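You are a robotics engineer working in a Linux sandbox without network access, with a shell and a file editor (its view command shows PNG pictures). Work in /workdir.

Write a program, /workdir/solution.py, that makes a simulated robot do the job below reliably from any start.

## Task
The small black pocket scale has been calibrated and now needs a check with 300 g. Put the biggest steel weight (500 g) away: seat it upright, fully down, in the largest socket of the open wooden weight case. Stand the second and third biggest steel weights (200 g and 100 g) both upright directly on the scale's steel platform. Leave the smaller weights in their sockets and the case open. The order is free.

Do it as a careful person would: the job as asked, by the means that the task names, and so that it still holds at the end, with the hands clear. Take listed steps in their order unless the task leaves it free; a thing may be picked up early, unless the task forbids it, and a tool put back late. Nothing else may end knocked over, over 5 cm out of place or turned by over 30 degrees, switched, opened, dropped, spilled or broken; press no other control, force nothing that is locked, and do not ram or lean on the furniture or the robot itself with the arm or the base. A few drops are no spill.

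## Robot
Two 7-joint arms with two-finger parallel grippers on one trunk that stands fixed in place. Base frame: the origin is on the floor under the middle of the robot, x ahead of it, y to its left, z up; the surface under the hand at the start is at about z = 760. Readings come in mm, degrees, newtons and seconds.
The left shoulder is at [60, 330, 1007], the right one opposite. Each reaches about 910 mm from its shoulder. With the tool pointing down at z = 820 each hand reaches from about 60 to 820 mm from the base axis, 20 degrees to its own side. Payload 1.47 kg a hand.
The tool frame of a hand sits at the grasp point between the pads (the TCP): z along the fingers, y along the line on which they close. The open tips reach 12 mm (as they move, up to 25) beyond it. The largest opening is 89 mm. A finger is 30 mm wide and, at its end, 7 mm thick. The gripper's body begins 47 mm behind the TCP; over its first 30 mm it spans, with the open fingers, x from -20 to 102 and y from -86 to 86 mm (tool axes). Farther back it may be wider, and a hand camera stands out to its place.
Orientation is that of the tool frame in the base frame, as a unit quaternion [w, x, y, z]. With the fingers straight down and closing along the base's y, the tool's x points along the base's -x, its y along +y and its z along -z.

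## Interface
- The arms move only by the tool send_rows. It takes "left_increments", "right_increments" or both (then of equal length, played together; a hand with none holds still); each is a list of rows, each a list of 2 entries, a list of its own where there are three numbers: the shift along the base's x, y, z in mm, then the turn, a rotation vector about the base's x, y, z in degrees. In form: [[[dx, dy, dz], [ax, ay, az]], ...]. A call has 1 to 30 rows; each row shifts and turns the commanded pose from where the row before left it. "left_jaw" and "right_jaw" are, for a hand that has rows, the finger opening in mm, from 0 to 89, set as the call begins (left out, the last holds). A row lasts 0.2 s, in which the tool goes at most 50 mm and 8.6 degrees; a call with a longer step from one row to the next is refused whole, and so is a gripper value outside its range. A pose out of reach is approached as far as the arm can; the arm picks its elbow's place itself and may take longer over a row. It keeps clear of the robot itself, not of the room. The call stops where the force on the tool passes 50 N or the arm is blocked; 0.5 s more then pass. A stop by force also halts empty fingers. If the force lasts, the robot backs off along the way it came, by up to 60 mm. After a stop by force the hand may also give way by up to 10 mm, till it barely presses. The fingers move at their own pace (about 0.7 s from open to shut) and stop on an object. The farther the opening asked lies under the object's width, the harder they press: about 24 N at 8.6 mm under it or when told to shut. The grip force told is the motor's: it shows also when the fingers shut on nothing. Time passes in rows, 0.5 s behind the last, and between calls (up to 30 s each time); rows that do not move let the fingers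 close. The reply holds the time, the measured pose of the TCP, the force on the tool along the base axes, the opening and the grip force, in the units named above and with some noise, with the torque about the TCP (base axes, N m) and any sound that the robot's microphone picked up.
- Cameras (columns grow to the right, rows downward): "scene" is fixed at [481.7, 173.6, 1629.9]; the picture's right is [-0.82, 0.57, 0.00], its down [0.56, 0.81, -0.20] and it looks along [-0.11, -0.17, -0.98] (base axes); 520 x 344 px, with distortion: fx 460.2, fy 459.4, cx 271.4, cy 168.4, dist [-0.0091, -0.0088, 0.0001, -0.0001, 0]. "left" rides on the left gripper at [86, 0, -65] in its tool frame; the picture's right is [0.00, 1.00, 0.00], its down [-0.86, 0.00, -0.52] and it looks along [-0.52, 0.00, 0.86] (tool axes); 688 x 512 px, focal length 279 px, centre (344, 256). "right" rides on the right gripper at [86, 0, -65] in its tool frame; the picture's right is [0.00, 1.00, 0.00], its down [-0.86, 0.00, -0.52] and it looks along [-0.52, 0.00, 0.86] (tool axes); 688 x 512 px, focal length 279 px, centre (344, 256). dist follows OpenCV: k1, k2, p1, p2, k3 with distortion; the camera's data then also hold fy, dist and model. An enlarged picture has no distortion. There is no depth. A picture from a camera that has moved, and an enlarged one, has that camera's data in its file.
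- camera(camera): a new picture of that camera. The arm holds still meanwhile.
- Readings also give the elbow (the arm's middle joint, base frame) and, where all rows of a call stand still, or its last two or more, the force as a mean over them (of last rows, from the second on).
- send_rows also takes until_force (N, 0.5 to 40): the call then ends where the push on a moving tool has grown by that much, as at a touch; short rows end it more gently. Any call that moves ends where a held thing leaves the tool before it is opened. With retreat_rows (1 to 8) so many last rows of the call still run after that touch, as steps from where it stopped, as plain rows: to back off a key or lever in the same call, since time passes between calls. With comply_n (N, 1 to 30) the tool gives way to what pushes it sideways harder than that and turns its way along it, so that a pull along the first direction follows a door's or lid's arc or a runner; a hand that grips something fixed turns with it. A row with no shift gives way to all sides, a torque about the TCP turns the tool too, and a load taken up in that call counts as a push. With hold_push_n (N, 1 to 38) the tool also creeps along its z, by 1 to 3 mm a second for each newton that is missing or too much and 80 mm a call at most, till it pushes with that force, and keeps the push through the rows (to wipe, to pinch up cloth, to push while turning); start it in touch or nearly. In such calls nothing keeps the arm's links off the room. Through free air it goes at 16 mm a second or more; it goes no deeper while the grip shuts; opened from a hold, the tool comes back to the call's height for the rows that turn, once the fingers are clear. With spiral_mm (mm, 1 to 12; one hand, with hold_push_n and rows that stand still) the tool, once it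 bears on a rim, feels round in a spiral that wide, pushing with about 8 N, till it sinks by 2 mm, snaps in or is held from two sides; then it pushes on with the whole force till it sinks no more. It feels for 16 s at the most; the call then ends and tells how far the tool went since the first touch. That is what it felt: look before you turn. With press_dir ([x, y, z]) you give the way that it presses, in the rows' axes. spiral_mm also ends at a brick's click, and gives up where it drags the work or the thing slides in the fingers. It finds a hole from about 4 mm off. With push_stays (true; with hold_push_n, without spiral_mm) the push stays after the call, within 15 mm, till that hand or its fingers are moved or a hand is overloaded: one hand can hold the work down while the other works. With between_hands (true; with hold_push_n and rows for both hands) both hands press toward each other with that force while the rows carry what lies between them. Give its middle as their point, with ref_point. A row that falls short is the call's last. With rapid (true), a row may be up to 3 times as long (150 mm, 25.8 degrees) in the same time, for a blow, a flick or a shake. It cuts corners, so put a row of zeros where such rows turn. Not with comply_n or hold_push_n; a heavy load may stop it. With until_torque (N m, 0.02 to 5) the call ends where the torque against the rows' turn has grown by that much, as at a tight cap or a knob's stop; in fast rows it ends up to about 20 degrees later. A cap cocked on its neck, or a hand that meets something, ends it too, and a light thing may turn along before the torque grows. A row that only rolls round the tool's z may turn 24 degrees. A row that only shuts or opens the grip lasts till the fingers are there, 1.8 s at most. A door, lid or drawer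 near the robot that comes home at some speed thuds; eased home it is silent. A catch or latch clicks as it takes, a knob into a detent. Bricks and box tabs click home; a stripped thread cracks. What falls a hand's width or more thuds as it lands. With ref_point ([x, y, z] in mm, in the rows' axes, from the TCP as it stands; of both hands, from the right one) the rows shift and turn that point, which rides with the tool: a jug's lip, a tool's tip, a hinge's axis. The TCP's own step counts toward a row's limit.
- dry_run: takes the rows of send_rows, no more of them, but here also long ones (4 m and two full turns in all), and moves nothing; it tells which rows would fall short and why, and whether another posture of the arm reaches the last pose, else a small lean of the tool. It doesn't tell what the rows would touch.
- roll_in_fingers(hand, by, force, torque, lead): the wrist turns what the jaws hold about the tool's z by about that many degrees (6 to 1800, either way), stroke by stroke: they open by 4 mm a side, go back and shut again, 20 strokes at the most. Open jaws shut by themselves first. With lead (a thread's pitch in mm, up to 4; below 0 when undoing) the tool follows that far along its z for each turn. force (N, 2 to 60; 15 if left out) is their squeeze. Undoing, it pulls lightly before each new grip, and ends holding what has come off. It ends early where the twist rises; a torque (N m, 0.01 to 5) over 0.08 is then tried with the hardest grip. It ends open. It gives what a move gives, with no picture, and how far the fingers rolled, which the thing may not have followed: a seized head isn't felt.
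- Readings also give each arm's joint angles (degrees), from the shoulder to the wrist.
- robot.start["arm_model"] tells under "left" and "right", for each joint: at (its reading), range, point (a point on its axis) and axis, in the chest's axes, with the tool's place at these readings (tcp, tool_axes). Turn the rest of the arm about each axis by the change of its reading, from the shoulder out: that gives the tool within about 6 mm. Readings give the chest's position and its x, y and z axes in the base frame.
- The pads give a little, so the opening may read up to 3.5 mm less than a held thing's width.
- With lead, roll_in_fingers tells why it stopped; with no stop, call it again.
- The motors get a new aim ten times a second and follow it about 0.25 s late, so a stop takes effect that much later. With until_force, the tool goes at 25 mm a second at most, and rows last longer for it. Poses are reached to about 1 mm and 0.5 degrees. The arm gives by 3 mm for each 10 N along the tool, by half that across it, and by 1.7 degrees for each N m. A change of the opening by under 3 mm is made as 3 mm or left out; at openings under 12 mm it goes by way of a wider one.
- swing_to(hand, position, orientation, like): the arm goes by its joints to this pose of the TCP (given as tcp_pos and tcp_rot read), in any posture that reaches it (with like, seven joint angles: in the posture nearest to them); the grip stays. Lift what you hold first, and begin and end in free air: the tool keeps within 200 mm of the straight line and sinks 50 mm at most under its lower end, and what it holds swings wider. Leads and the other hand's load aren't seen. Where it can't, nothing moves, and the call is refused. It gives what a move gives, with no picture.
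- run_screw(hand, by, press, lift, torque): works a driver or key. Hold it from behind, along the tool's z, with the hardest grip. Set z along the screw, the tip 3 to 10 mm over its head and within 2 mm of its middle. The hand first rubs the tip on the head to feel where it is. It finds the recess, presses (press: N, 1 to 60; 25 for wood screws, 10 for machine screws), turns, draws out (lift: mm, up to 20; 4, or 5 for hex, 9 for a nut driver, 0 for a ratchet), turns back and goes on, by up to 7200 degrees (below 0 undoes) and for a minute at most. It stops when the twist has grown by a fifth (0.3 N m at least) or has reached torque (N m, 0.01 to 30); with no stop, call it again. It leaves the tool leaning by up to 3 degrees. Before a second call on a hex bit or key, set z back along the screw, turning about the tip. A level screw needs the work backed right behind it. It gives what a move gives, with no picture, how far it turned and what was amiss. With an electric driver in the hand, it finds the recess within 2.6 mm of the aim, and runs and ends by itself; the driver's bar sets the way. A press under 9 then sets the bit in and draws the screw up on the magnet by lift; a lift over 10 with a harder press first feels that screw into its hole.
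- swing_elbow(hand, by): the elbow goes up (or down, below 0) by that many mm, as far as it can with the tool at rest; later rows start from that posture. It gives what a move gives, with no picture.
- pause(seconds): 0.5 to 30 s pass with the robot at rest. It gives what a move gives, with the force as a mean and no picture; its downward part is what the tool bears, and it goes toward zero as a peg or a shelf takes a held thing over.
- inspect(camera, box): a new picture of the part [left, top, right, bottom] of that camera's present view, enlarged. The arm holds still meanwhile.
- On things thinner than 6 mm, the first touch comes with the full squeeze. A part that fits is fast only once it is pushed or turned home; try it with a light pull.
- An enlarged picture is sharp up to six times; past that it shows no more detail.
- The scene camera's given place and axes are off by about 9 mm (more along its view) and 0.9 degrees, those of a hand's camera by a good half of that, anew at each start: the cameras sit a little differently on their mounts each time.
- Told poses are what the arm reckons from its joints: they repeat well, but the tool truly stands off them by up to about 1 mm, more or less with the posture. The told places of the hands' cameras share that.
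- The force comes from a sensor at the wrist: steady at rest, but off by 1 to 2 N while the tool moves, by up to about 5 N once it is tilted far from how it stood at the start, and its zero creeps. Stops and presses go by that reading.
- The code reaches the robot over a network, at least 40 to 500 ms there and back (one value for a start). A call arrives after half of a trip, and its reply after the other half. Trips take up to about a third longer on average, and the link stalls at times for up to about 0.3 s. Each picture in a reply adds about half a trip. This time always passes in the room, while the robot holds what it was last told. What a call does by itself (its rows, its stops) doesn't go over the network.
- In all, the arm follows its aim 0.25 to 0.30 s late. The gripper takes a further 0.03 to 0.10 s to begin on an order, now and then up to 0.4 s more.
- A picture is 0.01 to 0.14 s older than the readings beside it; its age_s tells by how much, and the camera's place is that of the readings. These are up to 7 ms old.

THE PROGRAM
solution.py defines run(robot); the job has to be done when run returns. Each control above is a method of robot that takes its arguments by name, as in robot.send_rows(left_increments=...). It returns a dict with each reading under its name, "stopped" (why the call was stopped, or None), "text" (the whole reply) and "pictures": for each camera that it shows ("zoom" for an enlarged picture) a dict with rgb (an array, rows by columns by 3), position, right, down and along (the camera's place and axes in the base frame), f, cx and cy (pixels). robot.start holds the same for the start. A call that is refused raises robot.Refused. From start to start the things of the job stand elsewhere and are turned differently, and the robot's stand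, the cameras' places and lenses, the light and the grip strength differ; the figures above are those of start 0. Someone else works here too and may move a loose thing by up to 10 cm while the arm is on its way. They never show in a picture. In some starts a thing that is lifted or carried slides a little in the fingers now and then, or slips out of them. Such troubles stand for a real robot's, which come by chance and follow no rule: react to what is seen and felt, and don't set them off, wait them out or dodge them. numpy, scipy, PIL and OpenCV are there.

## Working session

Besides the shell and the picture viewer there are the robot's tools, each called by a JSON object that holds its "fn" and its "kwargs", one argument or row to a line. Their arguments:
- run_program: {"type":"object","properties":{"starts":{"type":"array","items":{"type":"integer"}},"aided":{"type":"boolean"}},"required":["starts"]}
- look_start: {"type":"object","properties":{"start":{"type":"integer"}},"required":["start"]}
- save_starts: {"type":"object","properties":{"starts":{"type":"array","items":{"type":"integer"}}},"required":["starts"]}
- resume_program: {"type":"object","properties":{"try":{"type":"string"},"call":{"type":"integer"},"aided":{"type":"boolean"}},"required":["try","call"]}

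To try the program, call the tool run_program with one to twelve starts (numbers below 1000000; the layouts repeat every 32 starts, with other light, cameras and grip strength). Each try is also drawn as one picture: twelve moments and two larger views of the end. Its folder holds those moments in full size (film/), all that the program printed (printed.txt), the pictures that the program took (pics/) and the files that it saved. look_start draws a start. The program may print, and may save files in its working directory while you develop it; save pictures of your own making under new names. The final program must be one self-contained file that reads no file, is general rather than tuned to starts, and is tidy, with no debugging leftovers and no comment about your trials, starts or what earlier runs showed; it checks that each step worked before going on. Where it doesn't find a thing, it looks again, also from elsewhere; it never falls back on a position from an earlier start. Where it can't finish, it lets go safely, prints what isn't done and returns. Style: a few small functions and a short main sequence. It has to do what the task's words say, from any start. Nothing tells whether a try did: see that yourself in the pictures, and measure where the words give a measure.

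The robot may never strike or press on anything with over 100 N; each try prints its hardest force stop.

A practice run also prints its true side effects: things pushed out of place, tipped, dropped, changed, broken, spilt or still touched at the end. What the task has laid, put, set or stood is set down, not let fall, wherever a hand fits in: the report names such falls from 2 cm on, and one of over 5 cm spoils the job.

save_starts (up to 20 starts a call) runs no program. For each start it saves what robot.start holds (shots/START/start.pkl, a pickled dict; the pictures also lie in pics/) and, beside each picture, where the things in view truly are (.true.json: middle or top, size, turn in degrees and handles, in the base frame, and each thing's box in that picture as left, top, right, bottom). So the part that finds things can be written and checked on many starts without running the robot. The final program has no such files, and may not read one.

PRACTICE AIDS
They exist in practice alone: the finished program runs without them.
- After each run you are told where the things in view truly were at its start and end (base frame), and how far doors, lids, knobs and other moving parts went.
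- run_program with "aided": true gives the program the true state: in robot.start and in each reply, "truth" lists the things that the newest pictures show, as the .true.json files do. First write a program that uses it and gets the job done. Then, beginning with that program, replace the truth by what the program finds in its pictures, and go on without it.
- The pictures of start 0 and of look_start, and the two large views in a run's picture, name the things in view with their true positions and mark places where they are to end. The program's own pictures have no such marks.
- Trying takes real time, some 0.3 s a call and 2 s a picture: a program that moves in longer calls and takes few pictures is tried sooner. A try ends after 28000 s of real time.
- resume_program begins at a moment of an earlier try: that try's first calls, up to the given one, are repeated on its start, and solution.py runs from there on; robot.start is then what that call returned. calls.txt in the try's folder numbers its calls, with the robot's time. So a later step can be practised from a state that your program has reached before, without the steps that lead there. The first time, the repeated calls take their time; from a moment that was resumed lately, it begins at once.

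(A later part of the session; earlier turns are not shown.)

{"fn": "run_program", "kwargs": {
  "starts": [21,22,24,25,26,27,28,31],
  "aided": true
}}

```text
start 21: the program ran to its end; ended at 169 s after 100 calls; force stops 0; side effects: none; picture: runs/026_start21/film.png
truly, at the start (base frame, mm): calibration weight middle [539.0, 200.0, 814.0], turned -90.0 degrees; five hundred gram socket top [528.0, 29.0, 766.0], turned -90.0 degrees; two hundred gram weight middle [528.0, -18.0, 790.0], turned -109.0 degrees; pocket scale platform top [539.0, 200.0, 781.0], turned -90.0 degrees; hundred gram weight middle [528.0, -58.0, 788.0], turned -98.0 degrees; tare key middle [476.0, 180.0, 779.0], slid to -0.0 (shut 0.0, open 1.0); mode key middle [483.0, 180.0, 779.0], slid to -0.0 (shut 0.0, open 1.0); power key middle [489.0, 180.0, 779.0], slid to -0.0 (shut 0.0, open 1.0); pocket scale middle [525.0, 200.0, 771.0], turned -90.0 degrees; case hook middle [486.0, -53.0, 775.0], turned to 70.0 degrees (shut 0.0, open 70.0); twenty gram weight middle [528.0, -121.0, 787.0], turned -76.0 degrees; fifty gram weight middle [528.0, -92.0, 787.0], turned -87.0 degrees; twenty gram weight middle [528.0, -148.0, 787.0], turned -65.0 degrees; ten gram weight middle [528.0, -174.0, 787.0], turned -54.0 degrees; weight case lid middle [596.0, -70.0, 820.0], turned to 92.0 degrees (shut 0.0, open 92.0); weight case middle [525.0, -70.0, 773.0], turned -90.0 degrees
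truly, at the end (base frame, mm): calibration weight middle [528.0, 29.0, 799.0], turned -90.0 degrees; five hundred gram socket top [528.0, 29.0, 766.0], turned -90.0 degrees; two hundred gram weight middle [558.0, 200.0, 806.0], turned -109.0 degrees; pocket scale platform top [539.0, 200.0, 781.0], turned -90.0 degrees; hundred gram weight middle [520.0, 200.0, 801.0], turned -98.0 degrees; power key middle [489.0, 180.0, 779.0], slid to -0.0 (shut 0.0, open 1.0); mode key middle [483.0, 180.0, 779.0], slid to -0.0 (shut 0.0, open 1.0); tare key middle [476.0, 180.0, 779.0], slid to -0.0 (shut 0.0, open 1.0); pocket scale middle [525.0, 200.0, 771.0], turned -90.0 degrees; case hook middle [486.0, -53.0, 775.0], turned to 70.0 degrees (shut 0.0, open 70.0); weight case lid middle [595.0, -70.0, 820.0], turned to 92.0 degrees (shut 0.0, open 92.0); weight case middle [525.0, -70.0, 773.0], turned -90.0 degrees; fifty gram weight middle [528.0, -92.0, 787.0], turned -87.0 degrees; twenty gram weight middle [528.0, -121.0, 787.0], turned -76.0 degrees; twenty gram weight middle [528.0, -148.0, 787.0], turned -65.0 degrees; weighing dish middle [755.0, 425.0, 771.0], turned -90.0 degrees
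truly, parts that move: tare key slides from 0 (shut) to 1 (open) mm: -0 at the start, -0 to -0 on the way, -0 at the end; mode key slides from 0 (shut) to 1 (open) mm: -0 at the start, -0 to -0 on the way, -0 at the end; power key slides from 0 (shut) to 1 (open) mm: -0 at the start, -0 to -0 on the way, -0 at the end; case hook turns from 0 (shut) to 70 (open) degrees: 70 at the start, 70 to 70 on the way, 70 at the end; weight case lid turns from 0 (shut) to 92 (open) degrees: 92 at the start, 92 to 92 on the way, 92 at the end; tester slider slides from 0 (shut) to 20 (open) mm: 0 at the start, 0 to 0 on the way, 0 at the end
Done.

start 22: the program ran to its end; ended at 207 s after 100 calls; force stops 0; side effects: none; picture: runs/026_start22/film.png
truly, at the start (base frame, mm): calibration weight middle [534.0, 55.0, 814.0], turned -90.0 degrees; five hundred gram socket top [523.0, -116.0, 766.0], turned -90.0 degrees; two hundred gram weight middle [523.0, -163.0, 790.0], turned -109.0 degrees; pocket scale platform top [534.0, 55.0, 781.0], turned -90.0 degrees; hundred gram weight middle [523.0, -203.0, 788.0], turned -98.0 degrees; tare key middle [471.0, 35.0, 779.0], slid to -0.0 (shut 0.0, open 1.0); mode key middle [478.0, 35.0, 779.0], slid to -0.0 (shut 0.0, open 1.0); power key middle [484.0, 35.0, 780.0], slid to -0.0 (shut 0.0, open 1.0); pocket scale middle [520.0, 55.0, 771.0], turned -90.0 degrees; case hook middle [481.0, -198.0, 775.0], turned to 70.0 degrees (shut 0.0, open 70.0); fifty gram weight middle [523.0, -237.0, 787.0], turned -87.0 degrees; weight case lid middle [590.0, -215.0, 820.0], turned to 92.0 degrees (shut 0.0, open 92.0); weight case middle [520.0, -215.0, 773.0], turned -90.0 degrees; twenty gram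 weight middle [523.0, -266.0, 787.0], turned -76.0 degrees; twenty gram weight middle [523.0, -293.0, 787.0], turned -65.0 degrees; ten gram weight middle [523.0, -319.0, 787.0], turned -54.0 degrees
truly, at the end (base frame, mm): calibration weight middle [523.0, -116.0, 799.0], turned -90.0 degrees; five hundred gram socket top [523.0, -116.0, 766.0], turned -90.0 degrees; two hundred gram weight middle [553.0, 55.0, 806.0], turned -109.0 degrees; pocket scale platform top [534.0, 55.0, 781.0], turned -90.0 degrees; hundred gram weight middle [516.0, 56.0, 801.0], turned -98.0 degrees; power key middle [484.0, 35.0, 779.0], slid to -0.0 (shut 0.0, open 1.0); mode key middle [478.0, 35.0, 779.0], slid to -0.0 (shut 0.0, open 1.0); tare key middle [471.0, 35.0, 779.0], slid to -0.0 (shut 0.0, open 1.0); pocket scale middle [520.0, 55.0, 771.0], turned -90.0 degrees; case hook middle [481.0, -198.0, 775.0], turned to 70.0 degrees (shut 0.0, open 70.0); weight case lid middle [590.0, -215.0, 820.0], turned to 92.0 degrees (shut 0.0, open 92.0); weight case middle [520.0, -215.0, 773.0], turned -90.0 degrees; fifty gram weight middle [523.0, -237.0, 787.0], turned -87.0 degrees; woven mat middle [780.0, 30.0, 761.0], its own corners [[615.0, 260.0, 761.0], [615.0, -200.0, 761.0], [945.0, -200.0, 761.0], [945.0, 260.0, 761.0]], 100% lying open; twenty gram weight middle [523.0, -266.0, 787.0], turned -76.0 degrees; weighing dish middle [655.0, 325.0, 771.0], turned -90.0 degrees
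truly, parts that move: tare key slides from 0 (shut) to 1 (open) mm: -0 at the start, -0 to -0 on the way, -0 at the end; mode key slides from 0 (shut) to 1 (open) mm: -0 at the start, -0 to -0 on the way, -0 at the end; power key slides from 0 (shut) to 1 (open) mm: -0 at the start, -0 to -0 on the way, -0 at the end; case hook turns from 0 (shut) to 70 (open) degrees: 70 at the start, 70 to 70 on the way, 70 at the end; weight case lid turns from 0 (shut) to 92 (open) degrees: 92 at the start, 92 to 92 on the way, 92 at the end; tester slider slides from 0 (shut) to 20 (open) mm: 0 at the start, 0 to 0 on the way, 0 at the end
Done.

start 24: the program ran to its end; ended at 190 s after 100 calls; force stops 0; side effects: none; picture: runs/026_start24/film.png
truly, at the start (base frame, mm): calibration weight middle [534.0, 91.0, 814.0], turned -90.0 degrees; five hundred gram socket top [523.0, -80.0, 766.0], turned -90.0 degrees; two hundred gram weight middle [523.0, -127.0, 790.0], turned -109.0 degrees; pocket scale platform top [534.0, 91.0, 781.0], turned -90.0 degrees; hundred gram weight middle [523.0, -167.0, 788.0], turned -98.0 degrees; tare key middle [471.0, 71.0, 780.0], slid to -0.0 (shut 0.0, open 1.0); mode key middle [478.0, 71.0, 779.0], slid to -0.0 (shut 0.0, open 1.0); power key middle [484.0, 71.0, 779.0], slid to -0.0 (shut 0.0, open 1.0); pocket scale middle [520.0, 91.0, 771.0], turned -90.0 degrees; case hook middle [481.0, -162.0, 775.0], turned to 70.0 degrees (shut 0.0, open 70.0); fifty gram weight middle [523.0, -201.0, 787.0], turned -87.0 degrees; weighing dish middle [655.0, 275.0, 771.0], turned -90.0 degrees; weight case lid middle [590.0, -179.0, 820.0], turned to 92.0 degrees (shut 0.0, open 92.0); twenty gram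 weight middle [523.0, -230.0, 787.0], turned -76.0 degrees; weight case middle [520.0, -179.0, 773.0], turned -90.0 degrees; twenty gram weight middle [523.0, -257.0, 787.0], turned -65.0 degrees
truly, at the end (base frame, mm): calibration weight middle [524.0, -80.0, 799.0], turned -90.0 degrees; five hundred gram socket top [523.0, -80.0, 766.0], turned -90.0 degrees; two hundred gram weight middle [552.0, 91.0, 806.0], turned -111.0 degrees; pocket scale platform top [534.0, 91.0, 781.0], turned -90.0 degrees; hundred gram weight middle [515.0, 91.0, 801.0], turned -98.0 degrees; power key middle [484.0, 71.0, 779.0], slid to -0.0 (shut 0.0, open 1.0); mode key middle [478.0, 71.0, 779.0], slid to -0.0 (shut 0.0, open 1.0); tare key middle [471.0, 71.0, 779.0], slid to -0.0 (shut 0.0, open 1.0); pocket scale middle [520.0, 91.0, 771.0], turned -90.0 degrees; case hook middle [481.0, -162.0, 775.0], turned to 70.0 degrees (shut 0.0, open 70.0); weighing dish middle [655.0, 275.0, 771.0], turned -90.0 degrees; weight case lid middle [591.0, -179.0, 820.0], turned to 92.0 degrees (shut 0.0, open 92.0); weight case middle [520.0, -179.0, 773.0], turned -90.0 degrees; fifty gram weight middle [523.0, -201.0, 787.0], turned -87.0 degrees; twenty gram weight middle [523.0, -230.0, 787.0], turned -76.0 degrees; woven mat middle [780.0, -20.0, 761.0], its own corners [[615.0, 210.0, 761.0], [615.0, -250.0, 761.0], [945.0, -250.0, 761.0], [945.0, 210.0, 761.0]], 100% lying open
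truly, parts that move: tare key slides from 0 (shut) to 1 (open) mm: -0 at the start, -0 to -0 on the way, -0 at the end; mode key slides from 0 (shut) to 1 (open) mm: -0 at the start, -0 to -0 on the way, -0 at the end; power key slides from 0 (shut) to 1 (open) mm: -0 at the start, -0 to -0 on the way, -0 at the end; case hook turns from 0 (shut) to 70 (open) degrees: 70 at the start, 70 to 70 on the way, 70 at the end; weight case lid turns from 0 (shut) to 92 (open) degrees: 92 at the start, 92 to 92 on the way, 92 at the end; tester slider slides from 0 (shut) to 20 (open) mm: 0 at the start, 0 to 0 on the way, 0 at the end
Done.

start 25: the program ran to its end; ended at 293 s after 184 calls; force stops 0; side effects: none; picture: runs/026_start25/film.png
truly, at the start (base frame, mm): calibration weight middle [634.0, 329.0, 814.0], turned -90.0 degrees; five hundred gram socket top [623.0, 158.0, 766.0], turned -90.0 degrees; two hundred gram weight middle [623.0, 111.0, 790.0], turned -109.0 degrees; pocket scale platform top [634.0, 329.0, 781.0], turned -90.0 degrees; hundred gram weight middle [623.0, 71.0, 788.0], turned -98.0 degrees; case hook middle [581.0, 76.0, 775.0], turned to 70.0 degrees (shut 0.0, open 70.0); twenty gram weight middle [623.0, -19.0, 787.0], turned -65.0 degrees; twenty gram weight middle [623.0, 8.0, 787.0], turned -76.0 degrees; ten gram weight middle [623.0, -45.0, 787.0], turned -54.0 degrees; fifty gram weight middle [623.0, 37.0, 787.0], turned -87.0 degrees; tare key middle [571.0, 309.0, 779.0], slid to -0.0 (shut 0.0, open 1.0); mode key middle [578.0, 309.0, 779.0], slid to -0.0 (shut 0.0, open 1.0); weight case middle [620.0, 59.0, 773.0], turned -90.0 degrees; power key middle [584.0, 309.0, 779.0], slid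 to -0.0 (shut 0.0, open 1.0); weight case lid middle [691.0, 59.0, 820.0], turned to 92.0 degrees (shut 0.0, open 92.0)
truly, at the end (base frame, mm): calibration weight middle [623.0, 158.0, 799.0], turned -89.0 degrees; five hundred gram socket top [623.0, 158.0, 766.0], turned -90.0 degrees; two hundred gram weight middle [652.0, 329.0, 806.0], turned -108.0 degrees; pocket scale platform top [634.0, 329.0, 781.0], turned -90.0 degrees; hundred gram weight middle [615.0, 329.0, 801.0], turned -98.0 degrees; power key middle [584.0, 309.0, 779.0], slid to -0.0 (shut 0.0, open 1.0); mode key middle [578.0, 309.0, 779.0], slid to -0.0 (shut 0.0, open 1.0); tare key middle [571.0, 309.0, 779.0], slid to -0.0 (shut 0.0, open 1.0); pocket scale middle [620.0, 329.0, 771.0], turned -90.0 degrees; weighing dish middle [755.0, 475.0, 771.0], turned -90.0 degrees; case hook middle [581.0, 76.0, 775.0], turned to 70.0 degrees (shut 0.0, open 70.0); weight case lid middle [690.0, 59.0, 820.0], turned to 92.0 degrees (shut 0.0, open 92.0); weight case middle [620.0, 59.0, 773.0], turned -90.0 degrees; fifty gram weight middle [623.0, 37.0, 787.0], turned -87.0 degrees; small weighing dish middle [850.0, 475.0, 768.0], turned -90.0 degrees; twenty gram weight middle [623.0, 8.0, 787.0], turned -76.0 degrees
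truly, parts that move: case hook turns from 0 (shut) to 70 (open) degrees: 70 at the start, 70 to 70 on the way, 70 at the end; tare key slides from 0 (shut) to 1 (open) mm: -0 at the start, -0 to -0 on the way, -0 at the end; mode key slides from 0 (shut) to 1 (open) mm: -0 at the start, -0 to -0 on the way, -0 at the end; power key slides from 0 (shut) to 1 (open) mm: -0 at the start, -0 to -0 on the way, -0 at the end; weight case lid turns from 0 (shut) to 92 (open) degrees: 92 at the start, 92 to 92 on the way, 92 at the end; left work table drawer slides from 0 (shut) to 661 (open) mm: 0 at the start, 0 to 0 on the way, 0 at the end; tester slider slides from 0 (shut) to 20 (open) mm: 0 at the start, 0 to 0 on the way, 0 at the end
The 500 g weight: it did not go all the way down.
The 500 g weight: it did not go all the way down.
The 500 g weight: it did not go all the way down.
The 500 g weight: it did not go all the way down.
The 500 g weight: it did not go all the way down.
Done.

start 26: the program ran to its end; ended at 188 s after 101 calls; force stops 0; side effects: none; picture: runs/026_start26/film.png
truly, at the start (base frame, mm): calibration weight middle [534.0, 289.0, 814.0], turned -90.0 degrees; five hundred gram socket top [523.0, 118.0, 766.0], turned -90.0 degrees; two hundred gram weight middle [523.0, 71.0, 790.0], turned -109.0 degrees; pocket scale platform top [534.0, 289.0, 781.0], turned -90.0 degrees; hundred gram weight middle [523.0, 31.0, 788.0], turned -98.0 degrees; tare key middle [471.0, 269.0, 779.0], slid to -0.0 (shut 0.0, open 1.0); mode key middle [478.0, 269.0, 780.0], slid to -0.0 (shut 0.0, open 1.0); power key middle [484.0, 269.0, 779.0], slid to -0.0 (shut 0.0, open 1.0); pocket scale middle [520.0, 289.0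, 771.0], turned -90.0 degrees; twenty gram weight middle [523.0, -59.0, 787.0], turned -65.0 degrees; twenty gram weight middle [523.0, -32.0, 787.0], turned -76.0 degrees; ten gram weight middle [523.0, -85.0, 787.0], turned -54.0 degrees; fifty gram weight middle [523.0, -3.0, 787.0], turned -87.0 degrees; case hook middle [481.0, 36.0, 775.0], turned to 70.0 degrees (shut 0.0, open 70.0); weight case lid middle [591.0, 19.0, 820.0], turned to 92.0 degrees (shut 0.0, open 92.0); weighing dish middle [655.0, 475.0, 771.0], turned -90.0 degrees
truly, at the end (base frame, mm): calibration weight middle [523.0, 117.0, 799.0], turned -91.0 degrees; five hundred gram socket top [523.0, 118.0, 766.0], turned -90.0 degrees; two hundred gram weight middle [552.0, 288.0, 806.0], turned -113.0 degrees; pocket scale platform top [534.0, 289.0, 781.0], turned -90.0 degrees; hundred gram weight middle [513.0, 288.0, 801.0], turned -97.0 degrees; mode key middle [478.0, 269.0, 779.0], slid to -0.0 (shut 0.0, open 1.0); power key middle [484.0, 269.0, 779.0], slid to -0.0 (shut 0.0, open 1.0); tare key middle [471.0, 269.0, 779.0], slid to -0.0 (shut 0.0, open 1.0); pocket scale middle [520.0, 289.0, 771.0], turned -90.0 degrees; case hook middle [481.0, 36.0, 775.0], turned to 70.0 degrees (shut 0.0, open 70.0); weighing dish middle [655.0, 475.0, 771.0], turned -90.0 degrees; weight case lid middle [591.0, 19.0, 820.0], turned to 92.0 degrees (shut 0.0, open 92.0); weight case middle [520.0, 19.0, 773.0], turned -90.0 degrees; fifty gram weight middle [523.0, -3.0, 787.0], turned -87.0 degrees; twenty gram weight middle [523.0, -32.0, 787.0], turned -76.0 degrees; woven mat middle [780.0, 180.0, 761.0], its own corners [[615.0, 410.0, 761.0], [615.0, -50.0, 761.0], [945.0, -50.0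, 761.0], [945.0, 410.0, 761.0]], 100% lying open
truly, parts that move: tare key slides from 0 (shut) to 1 (open) mm: -0 at the start, -0 to -0 on the way, -0 at the end; mode key slides from 0 (shut) to 1 (open) mm: -0 at the start, -0 to -0 on the way, -0 at the end; power key slides from 0 (shut) to 1 (open) mm: -0 at the start, -0 to -0 on the way, -0 at the end; case hook turns from 0 (shut) to 70 (open) degrees: 70 at the start, 70 to 70 on the way, 70 at the end; weight case lid turns from 0 (shut) to 92 (open) degrees: 92 at the start, 92 to 92 on the way, 92 at the end; tester slider slides from 0 (shut) to 20 (open) mm: 0 at the start, 0 to 0 on the way, 0 at the end
Done.

start 27: the program ran to its end; ended at 175 s after 100 calls; force stops 0; side effects: none; picture: runs/026_start27/film.png
truly, at the start (base frame, mm): calibration weight middle [534.0, 24.0, 814.0], turned -90.0 degrees; five hundred gram socket top [523.0, -147.0, 766.0], turned -90.0 degrees; two hundred gram weight middle [523.0, -194.0, 790.0], turned -109.0 degrees; pocket scale platform top [534.0, 24.0, 781.0], turned -90.0 degrees; hundred gram weight middle [523.0, -234.0, 788.0], turned -98.0 degrees; case hook middle [481.0, -229.0, 775.0], turned to 70.0 degrees (shut 0.0, open 70.0); weight case lid middle [590.0, -246.0, 820.0], turned to 92.0 degrees (shut 0.0, open 92.0); fifty gram weight middle [523.0, -268.0, 787.0], turned -87.0 degrees; twenty gram weight middle [523.0, -297.0, 787.0], turned -76.0 degrees; weight case middle [520.0, -246.0, 773.0], turned -90.0 degrees; twenty gram weight middle [523.0, -324.0, 787.0], turned -65.0 degrees; ten gram weight middle [523.0, -350.0, 787.0], turned -54.0 degrees; tare key middle [471.0, 4.0, 780.0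], slid to -0.0 (shut 0.0, open 1.0); mode key middle [478.0, 4.0, 779.0], slid to -0.0 (shut 0.0, open 1.0); power key middle [484.0, 4.0, 780.0], slid to -0.0 (shut 0.0, open 1.0); pocket scale middle [520.0, 24.0, 771.0], turned -90.0 degrees
truly, at the end (base frame, mm): calibration weight middle [523.0, -147.0, 799.0], turned -90.0 degrees; five hundred gram socket top [523.0, -147.0, 766.0], turned -90.0 degrees; two hundred gram weight middle [553.0, 24.0, 806.0], turned -109.0 degrees; pocket scale platform top [534.0, 24.0, 781.0], turned -90.0 degrees; hundred gram weight middle [516.0, 24.0, 801.0], turned -98.0 degrees; power key middle [484.0, 4.0, 779.0], slid to -0.0 (shut 0.0, open 1.0); mode key middle [478.0, 4.0, 779.0], slid to -0.0 (shut 0.0, open 1.0); tare key middle [471.0, 4.0, 779.0], slid to -0.0 (shut 0.0, open 1.0); pocket scale middle [520.0, 24.0, 771.0], turned -90.0 degrees; case hook middle [481.0, -229.0, 775.0], turned to 70.0 degrees (shut 0.0, open 70.0); tester slider middle [644.0, -187.0, 777.0], slid to 0.0 (shut 0.0, open 20.0); weight case lid middle [590.0, -246.0, 820.0], turned to 92.0 degrees (shut 0.0, open 92.0); weight case middle [520.0, -246.0, 773.0], turned -90.0 degrees; fifty gram weight middle [523.0, -268.0, 787.0], turned -87.0 degrees; battery tester middle [666.0, -220.0, 770.0], turned -90.0 degrees; twenty gram weight middle [523.0, -297.0, 787.0], turned -76.0 degrees
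truly, parts that move: case hook turns from 0 (shut) to 70 (open) degrees: 70 at the start, 70 to 70 on the way, 70 at the end; weight case lid turns from 0 (shut) to 92 (open) degrees: 92 at the start, 92 to 92 on the way, 92 at the end; tare key slides from 0 (shut) to 1 (open) mm: -0 at the start, -0 to -0 on the way, -0 at the end; mode key slides from 0 (shut) to 1 (open) mm: -0 at the start, -0 to -0 on the way, -0 at the end; power key slides from 0 (shut) to 1 (open) mm: -0 at the start, -0 to -0 on the way, -0 at the end; tester slider slides from 0 (shut) to 20 (open) mm: 0 at the start, 0 to 0 on the way, 0 at the end
Done.

start 28: the program ran to its end; ended at 175 s after 100 calls; force stops 0; side effects: none; picture: runs/026_start28/film.png
truly, at the start (base frame, mm): calibration weight middle [534.0, 44.0, 814.0], turned -90.0 degrees; five hundred gram socket top [523.0, -127.0, 766.0], turned -90.0 degrees; two hundred gram weight middle [523.0, -174.0, 790.0], turned -109.0 degrees; pocket scale platform top [534.0, 44.0, 781.0], turned -90.0 degrees; hundred gram weight middle [523.0, -213.0, 788.0], turned -98.0 degrees; tare key middle [471.0, 24.0, 780.0], slid to -0.0 (shut 0.0, open 1.0); case hook middle [481.0, -209.0, 775.0], turned to 70.0 degrees (shut 0.0, open 70.0); mode key middle [478.0, 24.0, 780.0], slid to -0.0 (shut 0.0, open 1.0); power key middle [484.0, 24.0, 779.0], slid to -0.0 (shut 0.0, open 1.0); fifty gram weight middle [523.0, -247.0, 787.0], turned -87.0 degrees; pocket scale middle [520.0, 44.0, 771.0], turned -90.0 degrees; weight case lid middle [591.0, -226.0, 820.0], turned to 92.0 degrees (shut 0.0, open 92.0); weight case middle [520.0, -226.0, 773.0], turned -90.0 degrees; twenty gram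 weight middle [523.0, -277.0, 787.0], turned -76.0 degrees; twenty gram weight middle [523.0, -304.0, 787.0], turned -65.0 degrees; ten gram weight middle [523.0, -330.0, 787.0], turned -54.0 degrees
truly, at the end (base frame, mm): calibration weight middle [523.0, -127.0, 799.0], turned -90.0 degrees; five hundred gram socket top [523.0, -127.0, 766.0], turned -90.0 degrees; two hundred gram weight middle [553.0, 44.0, 806.0], turned -112.0 degrees; pocket scale platform top [534.0, 44.0, 781.0], turned -90.0 degrees; hundred gram weight middle [517.0, 44.0, 801.0], turned -98.0 degrees; power key middle [484.0, 24.0, 779.0], slid to -0.0 (shut 0.0, open 1.0); mode key middle [478.0, 24.0, 779.0], slid to -0.0 (shut 0.0, open 1.0); tare key middle [471.0, 24.0, 779.0], slid to -0.0 (shut 0.0, open 1.0); pocket scale middle [520.0, 44.0, 771.0], turned -90.0 degrees; case hook middle [481.0, -209.0, 775.0], turned to 70.0 degrees (shut 0.0, open 70.0); weight case lid middle [591.0, -226.0, 820.0], turned to 92.0 degrees (shut 0.0, open 92.0); weight case middle [520.0, -226.0, 773.0], turned -90.0 degrees; fifty gram weight middle [523.0, -247.0, 787.0], turned -87.0 degrees; woven mat middle [780.0, 80.0, 761.0], its own corners [[615.0, 310.0, 761.0], [615.0, -150.0, 761.0], [945.0, -150.0, 761.0], [945.0, 310.0, 761.0]], 100% lying open; twenty gram weight middle [523.0, -277.0, 787.0], turned -76.0 degrees; tester slider middle [645.0, -237.0, 777.0], slid to 0.0 (shut 0.0, open 20.0)
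truly, parts that move: tare key slides from 0 (shut) to 1 (open) mm: -0 at the start, -0 to -0 on the way, -0 at the end; case hook turns from 0 (shut) to 70 (open) degrees: 70 at the start, 70 to 70 on the way, 70 at the end; mode key slides from 0 (shut) to 1 (open) mm: -0 at the start, -0 to -0 on the way, -0 at the end; power key slides from 0 (shut) to 1 (open) mm: -0 at the start, -0 to -0 on the way, -0 at the end; weight case lid turns from 0 (shut) to 92 (open) degrees: 92 at the start, 92 to 92 on the way, 92 at the end; tester slider slides from 0 (shut) to 20 (open) mm: 0 at the start, 0 to 0 on the way, 0 at the end
Done.

start 31: the program ran to its end; ended at 233 s after 132 calls; force stops 0; side effects: none; picture: runs/026_start31/film.png
truly, at the start (base frame, mm): calibration weight middle [534.0, 139.0, 814.0], turned -90.0 degrees; five hundred gram socket top [523.0, -32.0, 766.0], turned -90.0 degrees; two hundred gram weight middle [523.0, -79.0, 790.0], turned -109.0 degrees; pocket scale platform top [534.0, 139.0, 781.0], turned -90.0 degrees; hundred gram weight middle [523.0, -119.0, 788.0], turned -98.0 degrees; tare key middle [471.0, 119.0, 780.0], slid to -0.0 (shut 0.0, open 1.0); mode key middle [478.0, 119.0, 779.0], slid to -0.0 (shut 0.0, open 1.0); power key middle [484.0, 119.0, 779.0], slid to -0.0 (shut 0.0, open 1.0); pocket scale middle [520.0, 139.0, 771.0], turned -90.0 degrees; case hook middle [481.0, -114.0, 775.0], turned to 70.0 degrees (shut 0.0, open 70.0); fifty gram weight middle [523.0, -153.0, 787.0], turned -87.0 degrees; twenty gram weight middle [523.0, -182.0, 787.0], turned -76.0 degrees; weight case lid middle [590.0, -131.0, 820.0], turned to 92.0 degrees (shut 0.0, open 92.0); twenty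 gram weight middle [523.0, -209.0, 787.0], turned -65.0 degrees; weight case middle [520.0, -131.0, 773.0], turned -90.0 degrees; ten gram weight middle [523.0, -235.0, 787.0], turned -54.0 degrees
truly, at the end (base frame, mm): calibration weight middle [524.0, -33.0, 799.0], turned -90.0 degrees; five hundred gram socket top [523.0, -32.0, 766.0], turned -90.0 degrees; two hundred gram weight middle [553.0, 140.0, 806.0], turned -129.0 degrees; pocket scale platform top [534.0, 139.0, 781.0], turned -90.0 degrees; hundred gram weight middle [517.0, 138.0, 801.0], turned -98.0 degrees; power key middle [484.0, 119.0, 779.0], slid to -0.0 (shut 0.0, open 1.0); mode key middle [478.0, 119.0, 779.0], slid to -0.0 (shut 0.0, open 1.0); tare key middle [471.0, 119.0, 779.0], slid to -0.0 (shut 0.0, open 1.0); pocket scale middle [520.0, 139.0, 771.0], turned -90.0 degrees; case hook middle [482.0, -114.0, 775.0], turned to 70.0 degrees (shut 0.0, open 70.0); weight case lid middle [591.0, -131.0, 820.0], turned to 92.0 degrees (shut 0.0, open 92.0); weight case middle [520.0, -131.0, 773.0], turned -90.0 degrees; fifty gram weight middle [523.0, -153.0, 787.0], turned -87.0 degrees; woven mat middle [780.0, 130.0, 761.0], its own corners [[615.0, 360.0, 761.0], [615.0, -100.0, 761.0], [945.0, -100.0, 761.0], [945.0, 360.0, 761.0]], 100% lying open; twenty gram weight middle [523.0, -182.0, 787.0], turned -76.0 degrees; weighing dish middle [655.0, 425.0, 771.0], turned -90.0 degrees
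truly, parts that move: tare key slides from 0 (shut) to 1 (open) mm: -0 at the start, -0 to -0 on the way, -0 at the end; mode key slides from 0 (shut) to 1 (open) mm: -0 at the start, -0 to -0 on the way, -0 at the end; power key slides from 0 (shut) to 1 (open) mm: -0 at the start, -0 to -0 on the way, -0 at the end; case hook turns from 0 (shut) to 70 (open) degrees: 70 at the start, 70 to 70 on the way, 70 at the end; weight case lid turns from 0 (shut) to 92 (open) degrees: 92 at the start, 92 to 92 on the way, 92 at the end; tester slider slides from 0 (shut) to 20 (open) mm: 0 at the start, 0 to 0 on the way, 0 at the end; right work table drawer slides from 0 (shut) to 661 (open) mm: 0 at the start, 0 to 0 on the way, 0 at the end
The 200 g weight: it slipped in the fingers.
The 200 g weight: something was in the way.
The 200 g weight: it was not upright over its place.
The 100 g weight: it slipped in the fingers.
Done.
```

```bash
cd /workdir/dev; grep -v "^   look" ../runs/026_start25/log.txt | cut -c1-190 | sed -n 1,150p
```

```text
      TRUE calibration weight [634. 329. 814.] -90.0 0
      TRUE two hundred gram weight [623. 111. 790.] -109.0 0
      TRUE hundred gram weight [623.  71. 788.] -98.0 0
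      TRUE ten gram weight [623. -45. 787.] -54.0 0
      TRUE fifty gram weight [623.  37. 787.] -87.0 0
      TRUE weight case [620.  59. 773.] -90.0 0
      TRUE weight case lid [691.  59. 820.] None None
      1.2 send_ l [379.9, 229.8, 1100.5] F [0.0, 0.5, 0.1] w 88.8 J 63 -46 -27 132 -29 81 -135  
      3.3 send_ r [380.1, -230.2, 1099.8] F [0.4, -0.2, 0.4] w 88.8 J 31 -40 -7 133 -11 73 -153  
      4.1 send_ l [379.8, 229.8, 1099.6] F [0.4, 0.3, 0.0] w 88.8 J 63 -46 -27 132 -29 80 -135  
      4.9 send_ r [380.2, -229.6, 1100.9] F [0.2, -0.1, 0.5] w 88.8 J 31 -40 -7 133 -11 73 -153  
find scale [625.74 323.59 760.     0.17] 1.21
find case [606.3   62.18 760.     0.  ] 0.94
     17.5 send_ r [300.3, -450.7, 1099.8] F [0.2, -0.4, 0.3] w 88.8 J 44 -60 -36 126 -32 106 -165  
     18.9 send_ l [474.5, 321.0, 1073.6] F [0.1, 0.1, -0.2] w 88.8 J 65 -40 -46 125 -35 72 -150 {'left_jaw': 89} 
     20.6 send_ l [524.0, 180.3, 1024.2] F [0.6, 1.0, 0.2] w 88.8 J 81 -16 -56 120 -24 57 -144 {'left_jaw': 89} 
     22.1 send_ l [544.1, 259.7, 953.3] F [0.1, 0.3, -0.2] w 88.8 J 80 -14 -68 129 -22 44 -155 {'left_jaw': 89} 
calib [ 3.31 -1.49 -9.35  0.09  0.13  0.33] 759.6 1.54 [264, 271, 238]
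find case [620.81  60.36 759.6   -0.08] 1.09
     25.4 send_ l [606.2, 322.8, 935.4] F [0.1, -0.4, 0.1] w 70.0 J 113 -20 -108 118 -28 44 -159 {'left_jaw': 70} 
find scale [621.22 329.81 759.6   -0.04] 1.34
table left 15 [621.22 329.81 759.58  -0.04] 760.44 758.68
     28.1 send_ l [493.3, 220.7, 1073.3] F [0.2, 0.3, -0.1] w 70.0 J 76 -29 -48 120 -30 69 -142 {'left_jaw': 70} 
     30.0 send_ l [601.4, 329.0, 935.0] F [0.5, -0.2, 0.9] w 70.0 J 108 -24 -102 118 -34 46 -156 {'left_jaw': 70} 
find scale [621.06 329.24 759.58   0.08] 1.42
sight 500 g [634.76 329.26 813.64   0.     0.  ] [-0.31  0.  ] 0.92
   dry every row is in reach
grasp 2.5 [-15.    -0.08   0.  ] [-3.88  0.01 27.19] 52 38
     31.5 send_ l [631.6, 328.7, 934.4] F [0.4, 0.3, -0.1] w 70.0 J 118 -28 -110 111 -38 48 -155 {'left_jaw': 70} 
     32.7 send_ l [631.2, 329.6, 934.2] F [0.4, 0.3, -0.2] w 52.0 J 117 -28 -110 111 -38 48 -155 {'left_jaw': 52.0} 
     35.3 send_ l [630.9, 329.9, 883.4] F [0.1, 0.3, 0.0] w 52.0 J 122 -32 -116 114 -43 43 -151 {'until_force': 6} 
sight 500 g [635.21 328.85 813.64   0.     0.  ] [ 0.14 -0.41] 1.02
     36.3 send_ l [631.2, 328.9, 883.5] F [0.0, 0.6, -0.2] w 52.0 J 122 -32 -116 114 -43 43 -151 {'until_force': 6} 
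     39.9 send_ l [630.8, 329.2, 840.4] F [0.2, 0.2, 0.0] w 52.0 J 126 -36 -122 115 -50 39 -147 {'until_force': 4} 
     41.0 send_ l [630.9, 329.1, 840.4] F [-0.5, 0.4, 0.6] w 38.0 J 126 -36 -122 115 -50 39 -147 {'left_jaw': 0.0} 
     42.0 send_ l [631.4, 329.1, 850.8] F [0.7, 0.1, -4.6] w 38.0 J 126 -34 -121 115 -47 39 -148 {'until_force': 14} 
      TRUE calibration weight [635. 329. 825.] -90.0 0
load 500 g [0.08 1.23 0.   0.  ] 0.84
carry 0.01 34 [945, 1576]
     49.8 send_ l [621.7, 203.5, 852.9] F [0.1, 0.4, -5.0] w 38.0 J 141 -34 -122 113 -50 42 -133 {'until_force': 6} 
      TRUE calibration weight [625. 204. 827.] -90.0 0
     52.1 send_ l [617.3, 158.8, 852.1] F [0.7, 0.5, -5.0] w 38.0 J 148 -35 -123 111 -51 44 -128 {'until_force': 6} 
      TRUE calibration weight [620. 159. 826.] -90.0 0
load 500 g [-0.3  -0.83  0.    0.  ] 0.83
find case [620.97  57.6  759.58   0.02] 0.69
rim [0.38 0.65] 1.1
     53.8 send_ l [619.0, 156.7, 852.0] F [0.2, 0.5, -4.9] w 38.0 J 148 -36 -123 110 -51 44 -128 {'until_force': 6} 
      TRUE calibration weight [622. 157. 826.] -90.0 0
     54.5 send_ l [619.3, 157.0, 849.1] F [0.4, 0.4, -5.0] w 38.0 J 148 -36 -124 110 -51 44 -128 {'until_force': 3} 
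      TRUE calibration weight [622. 157. 823.] -90.0 0
     55.5 send_ l [619.3, 158.2, 846.8] F [0.2, 0.4, -5.0] w 38.0 J 148 -36 -124 111 -52 44 -128 {'until_force': 3} 
      TRUE calibration weight [622. 158. 821.] -90.0 0
     57.0 send_ l [618.5, 157.9, 845.2] F [0.3, 0.3, -3.2] w 38.0 J 148 -36 -124 111 -52 44 -127 {'until_force': 3} stopped in row 5 (left hand): the force on the tool changed by as much as 
      TRUE calibration weight [622. 158. 819.] -90.0 0
lower [-1.    0.04 20.19]
TROUBLE 500 g it did not go all the way down
     58.3 send_ l [619.2, 157.9, 863.5] F [0.4, 0.3, -5.1] w 38.0 J 147 -35 -122 110 -50 45 -129 {'until_force': 14} 
      TRUE calibration weight [622. 158. 837.] -90.0 0
load 500 g [ 0.21 -0.19  0.    0.  ] 0.78
carry 0.01 1 [90, 1407]
     59.6 send_ l [619.6, 157.2, 864.2] F [0.4, 0.2, -5.1] w 38.0 J 147 -35 -122 110 -50 46 -129 {'until_force': 6} 
load 500 g [-0.14  0.28  0.    0.  ] 0.77
find case [621.32  58.05 759.58   0.09] 0.81
rim [0.55 0.34] 1.47
     61.1 send_ l [620.7, 158.4, 863.9] F [0.3, 0.5, -5.1] w 38.0 J 147 -35 -122 110 -50 46 -129 {'until_force': 6} 
      TRUE calibration weight [624. 159. 838.] -90.0 1
     62.3 send_ l [621.0, 157.9, 848.2] F [0.2, 0.2, -4.6] w 38.0 J 148 -37 -123 110 -52 45 -128 {'until_force': 3} 
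      TRUE calibration weight [624. 158. 822.] -90.0 0
     63.0 send_ l [621.1, 157.6, 847.1] F [0.1, 0.4, -5.0] w 38.0 J 148 -37 -123 110 -53 45 -128 {'until_force': 3} 
     64.8 send_ l [621.1, 158.1, 845.3] F [0.5, 0.3, -2.8] w 38.0 J 148 -37 -123 110 -53 44 -127 {'until_force': 3} stopped in row 6 (left hand): the force on the tool changed by as much as 
      TRUE calibration weight [624. 158. 819.] -90.0 0
lower [ 0.19  0.16 20.38]
TROUBLE 500 g it did not go all the way down
     66.6 send_ l [620.8, 157.6, 874.1] F [0.1, 0.1, -4.9] w 38.0 J 146 -35 -120 109 -50 48 -130 {'until_force': 14} 
      TRUE calibration weight [624. 158. 848.] -90.0 1
load 500 g [ 0.42 -0.3   0.    0.  ] 0.81
carry -0.02 1 [110, 1747]
     67.8 send_ l [619.2, 156.8, 874.1] F [0.4, 0.4, -5.2] w 38.0 J 145 -35 -119 110 -50 47 -129 {'until_force': 6} 
      TRUE calibration weight [622. 157. 848.] -90.0 0
load 500 g [-0.15  0.08  0.    0.  ] 0.78
find case [621.23  58.51 759.58   0.03] 0.91
rim [0.39 0.28] 1.62
     69.5 send_ l [618.9, 158.0, 873.8] F [0.1, 0.5, -4.7] w 38.0 J 145 -35 -119 110 -50 47 -129 {'until_force': 6} 
     71.1 send_ l [618.9, 158.4, 848.7] F [0.3, 0.4, -4.9] w 38.0 J 147 -37 -122 110 -53 45 -127 {'until_force': 3} 
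      TRUE calibration weight [622. 158. 823.] -90.0 0
     71.9 send_ l [619.0, 158.4, 847.5] F [0.4, 0.2, -5.0] w 38.0 J 147 -37 -122 110 -54 45 -127 {'until_force': 3} 
      TRUE calibration weight [622. 159. 821.] -90.0 0
     73.5 send_ l [619.0, 158.3, 844.9] F [0.5, 0.2, -5.1] w 38.0 J 147 -37 -123 110 -53 44 -127 {'until_force': 3} stopped in row 6 (left hand): the force on the tool changed by as much as 
      TRUE calibration weight [622. 158. 819.] -90.0 0
lower [ 0.24  0.24 19.76]
TROUBLE 500 g it did not go all the way down
     75.7 send_ l [618.7, 157.8, 884.7] F [0.0, 0.5, -4.8] w 38.0 J 144 -34 -118 109 -49 48 -130 {'until_force': 14} 
      TRUE calibration weight [622. 158. 859.] -90.0 0
load 500 g [-0.31  0.17  0.    0.  ] 0.78
carry 25.12 18 [1086, 2123]
     81.2 send_ l [625.6, 244.6, 859.4] F [0.5, 0.1, -5.0] w 38.0 J 133 -35 -118 114 -51 44 -137 {'until_force': 6} 
      TRUE calibration weight [629. 245. 833.] -90.0 1
load 500 g [-0.06  0.07  0.    0.  ] 0.92
     83.4 send_ l [625.1, 243.8, 823.5] F [0.2, 0.4, -4.9] w 38.0 J 136 -39 -122 114 -56 41 -133 {'until_force': 3} 
      TRUE calibration weight [628. 244. 797.] -90.0 1
     84.2 send_ l [625.5, 243.4, 821.9] F [0.2, 0.6, -4.7] w 38.0 J 137 -38 -123 114 -56 40 -133 {'until_force': 3} 
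     86.1 send_ l [625.5, 243.9, 819.3] F [0.4, 0.6, -2.5] w 38.0 J 137 -39 -124 114 -56 40 -133 {'until_force': 3} stopped in row 7 (left hand): the force on the tool changed by as much as 
      TRUE calibration weight [628. 244. 793.] -90.0 0
lower [ 0.43 -0.03  0.39]
     87.1 send_ l [625.5, 244.0, 819.3] F [0.4, 0.3, 0.0] w 42.5 J 137 -39 -123 114 -56 40 -133 {'left_jaw': 42.5} 
     88.9 send_ l [625.1, 243.8, 849.9] F [0.1, 0.5, 0.0] w 42.5 J 134 -36 -119 114 -53 43 -136 {'until_force': 14} 
     90.1 send_ l [625.1, 243.9, 933.9] F [0.7, 0.9, -0.5] w 42.5 J 127 -30 -108 110 -42 51 -143  
     91.9 send_ l [493.6, 220.9, 1073.7] F [0.4, 0.6, -0.2] w 70.5 J 82 -33 -51 120 -35 71 -139 {'left_jaw': 70} 
     94.8 send_ l [625.4, 479.6, 934.2] F [0.5, 0.4, 0.4] w 70.5 J 100 -42 -102 106 -48 56 -166 {'left_jaw': 70} 
     96.7 send_ l [544.4, 329.3, 933.7] F [0.3, 0.2, -0.1] w 70.5 J 87 -33 -80 129 -46 50 -148 {'left_jaw': 70} 
     99.2 send_ l [624.7, 180.3, 935.4] F [0.2, 0.5, -0.2] w 70.5 J 136 -34 -108 107 -47 55 -135 {'left_jaw': 70} 
find scale [621.92 329.05 759.58  -0.26] 1.64
find case [620.98  58.71 759.58   0.07] 0.97
examine 500 g [584.02 318.31 815.6    1.65  11.01] 0.26 0.0 [635.06 329.26 780.58]
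    107.7 send_ l [614.5, 395.2, 935.3] F [0.1, 0.1, 0.0] w 70.5 J 103 -35 -100 114 -44 51 -158 {'left_jaw': 70} 
    109.6 send_ l [534.4, 245.6, 934.4] F [0.2, 0.4, -0.2] w 70.5 J 94 -25 -78 130 -40 47 -141 {'left_jaw': 70} 
    111.4 send_ l [614.9, 94.9, 934.5] F [0.0, 0.9, -0.3] w 70.5 J 152 -34 -116 101 -46 57 -128 {'left_jaw': 70} 
find scale [621.73 329.89 759.58   0.12] 1.56
find case [621.3   59.2  759.58  -0.08] 1.08
examine 500 g [629.37 244.52 792.61   0.26  -0.08] 0.84 0.0 [624.1  245.22 779.58]
    121.1 send_ l [670.2, 494.1, 934.3] F [0.0, 0.7, 0.1] w 70.5 J 114 -41 -116 95 -41 55 -172 {'left_jaw': 70} 
    123.6 send_ l [590.0, 344.7, 935.0] F [0.3, 0.5, -0.1] w 70.5 J 101 -24 -97 121 -34 45 -158 {'left_jaw': 70} 
    125.5 send_ l [668.9, 194.5, 934.1] F [0.3, 0.0, 0.1] w 70.5 J 145 -36 -119 97 -44 56 -141 {'left_jaw': 70} 
find scale [621.36 329.12 759.58   0.  ] 1.55
find case [621.49  58.77 759.58   0.33] 0.69
examine 500 g [624.83 348.59 799.87  87.2   -5.04] 0.17 0.05 [679.1  345.22 779.58]
    133.6 send_ l [659.3, 394.4, 934.8] F [0.3, 0.6, -0.2] w 70.5 J 118 -35 -113 103 -40 52 -162 {'left_jaw': 70} 
    135.3 send_ l [578.2, 246.1, 933.6] F [0.2, 0.7, -0.3] w 70.5 J 112 -19 -98 122 -32 44 -148 {'left_jaw': 70} 
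    137.8 send_ l [659.1, 95.7, 935.6] F [0.4, 0.5, -0.1] w 70.5 J 160 -39 -122 90 -46 60 -131 {'left_jaw': 70} 
find scale [621.91 329.17 759.58  -0.15] 1.58
find case [621.08  58.45 759.58  -0.01] 0.97
examine 500 g [629.19 244.31 793.     0.14  -0.15] 0.72 0.0 [669.1  245.22 779.58]
search 500 g [629.37 244.52 792.61   0.26  -0.08] 0.84
   dry every row is in reach
grasp 2.5 [-15.    -0.01   0.  ] [-3.88  0.   27.19] 52 38
    144.8 send_ l [625.6, 244.1, 934.8] F [0.2, 0.0, -0.2] w 70.5 J 129 -27 -112 111 -38 49 -146 {'left_jaw': 70} 
    146.0 send_ l [625.8, 244.8, 934.8] F [0.4, 0.3, -0.3] w 52.5 J 129 -27 -112 111 -38 49 -146 {'left_jaw': 52.0} 
    149.5 send_ l [626.1, 245.2, 863.1] F [0.1, 0.4, -0.3] w 52.5 J 135 -32 -121 114 -47 41 -140 {'until_force': 6} 
sight 500 g [628.86 244.   792.64   0.     0.  ] [-0.51 -0.51] 1.03
    150.4 send_ l [624.9, 244.1, 863.0] F [0.3, 0.5, -0.3] w 52.5 J 135 -32 -121 114 -47 41 -139 {'until_force': 6} 
    154.0 send_ l [625.1, 244.7, 819.1] F [0.1, 0.2, -0.4] w 52.5 J 139 -36 -127 115 -53 37 -135 {'until_force': 4} 
    155.4 send_ l [625.0, 244.2, 819.2] F [-0.4, 0.4, 0.1] w 38.0 J 140 -36 -127 115 -53 37 -135 {'left_jaw': 0.0} 
    157.1 send_ l [625.0, 243.0, 829.1] F [0.5, 0.5, -5.2] w 38.0 J 138 -35 -125 115 -52 38 -136 {'until_force': 14} 
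      TRUE calibration weight [629. 243. 803.] -90.0 0
load 500 g [0.34 0.78 0.   0.  ] 0.79
carry 0.01 18 [515, 786]
    163.3 send_ l [619.9, 158.1, 853.5] F [0.4, 0.2, -5.2] w 38.0 J 148 -35 -124 110 -50 44 -129 {'until_force': 6} 
      TRUE calibration weight [623. 158. 827.] -90.0 0
load 500 g [-0.26 -0.38  0.    0.  ] 0.87
find case [621.26  57.52 759.58   0.05] 0.73
```

```bash
cd /workdir/dev; cat bias_rep.py; python bias_rep.py 026
```

```text
import glob,re,sys,numpy as np
out=[]
for d in sorted(g for p in sys.argv[1:] for g in glob.glob(f'/workdir/runs/{p}_*')):
    try: L=open(d+'/log.txt').read().splitlines()
    except: continue
    sock=None; last=[]; seen=False; txt=''
    vec=lambda l: np.array(l[l.index('[')+1:l.index(']')].split(),float)
    for l in L:
        if 'TRUE five hundred gram socket' in l or 'TRUE weight case [' in l:
            if 'case' in l: sock=vec(l)[:2]+[2.7,99.2]
        if l.startswith('rim'): seen=True; last=[]
        if seen and 'TRUE calibration' in l and 818<=vec(l)[2]<=824: last.append(vec(l)[:2])
        if seen and l.startswith('lower') and '[' in l:
            seen=False
            if last and sock is not None:
                e=np.mean(last,0)-sock; out.append([*e,vec(l)[2]]); txt+=f' ({e[0]:.1f},{e[1]:.1f}){"MISS%.1f"%vec(l)[2] if vec(l)[2]>6 else ""}'
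    print(d.split('/')[-1],txt[:150])
out=np.array(out); ok=np.abs(out[:,:2]).max(1)<2.5; print(len(out),out[ok].mean(0),out[ok].std(0))
026_start21  (0.3,-0.2)
026_start22  (0.3,-0.2)
026_start24  (0.3,-0.2)
026_start25  (-0.7,-0.5)MISS20.2 (1.3,-0.2)MISS20.4 (-0.7,0.1)MISS19.8 (0.6,0.1)MISS20.5 (1.3,-0.2)MISS20.4 (-0.2,0.8)
026_start26  (0.3,-0.2)
026_start27  (0.3,-0.2)
026_start28  (0.8,0.3)
026_start31  (1.3,-0.2)
13 [ 0.4025641  -0.05897436  7.75461538] [0.64892568 0.31922819 9.89353838]
```

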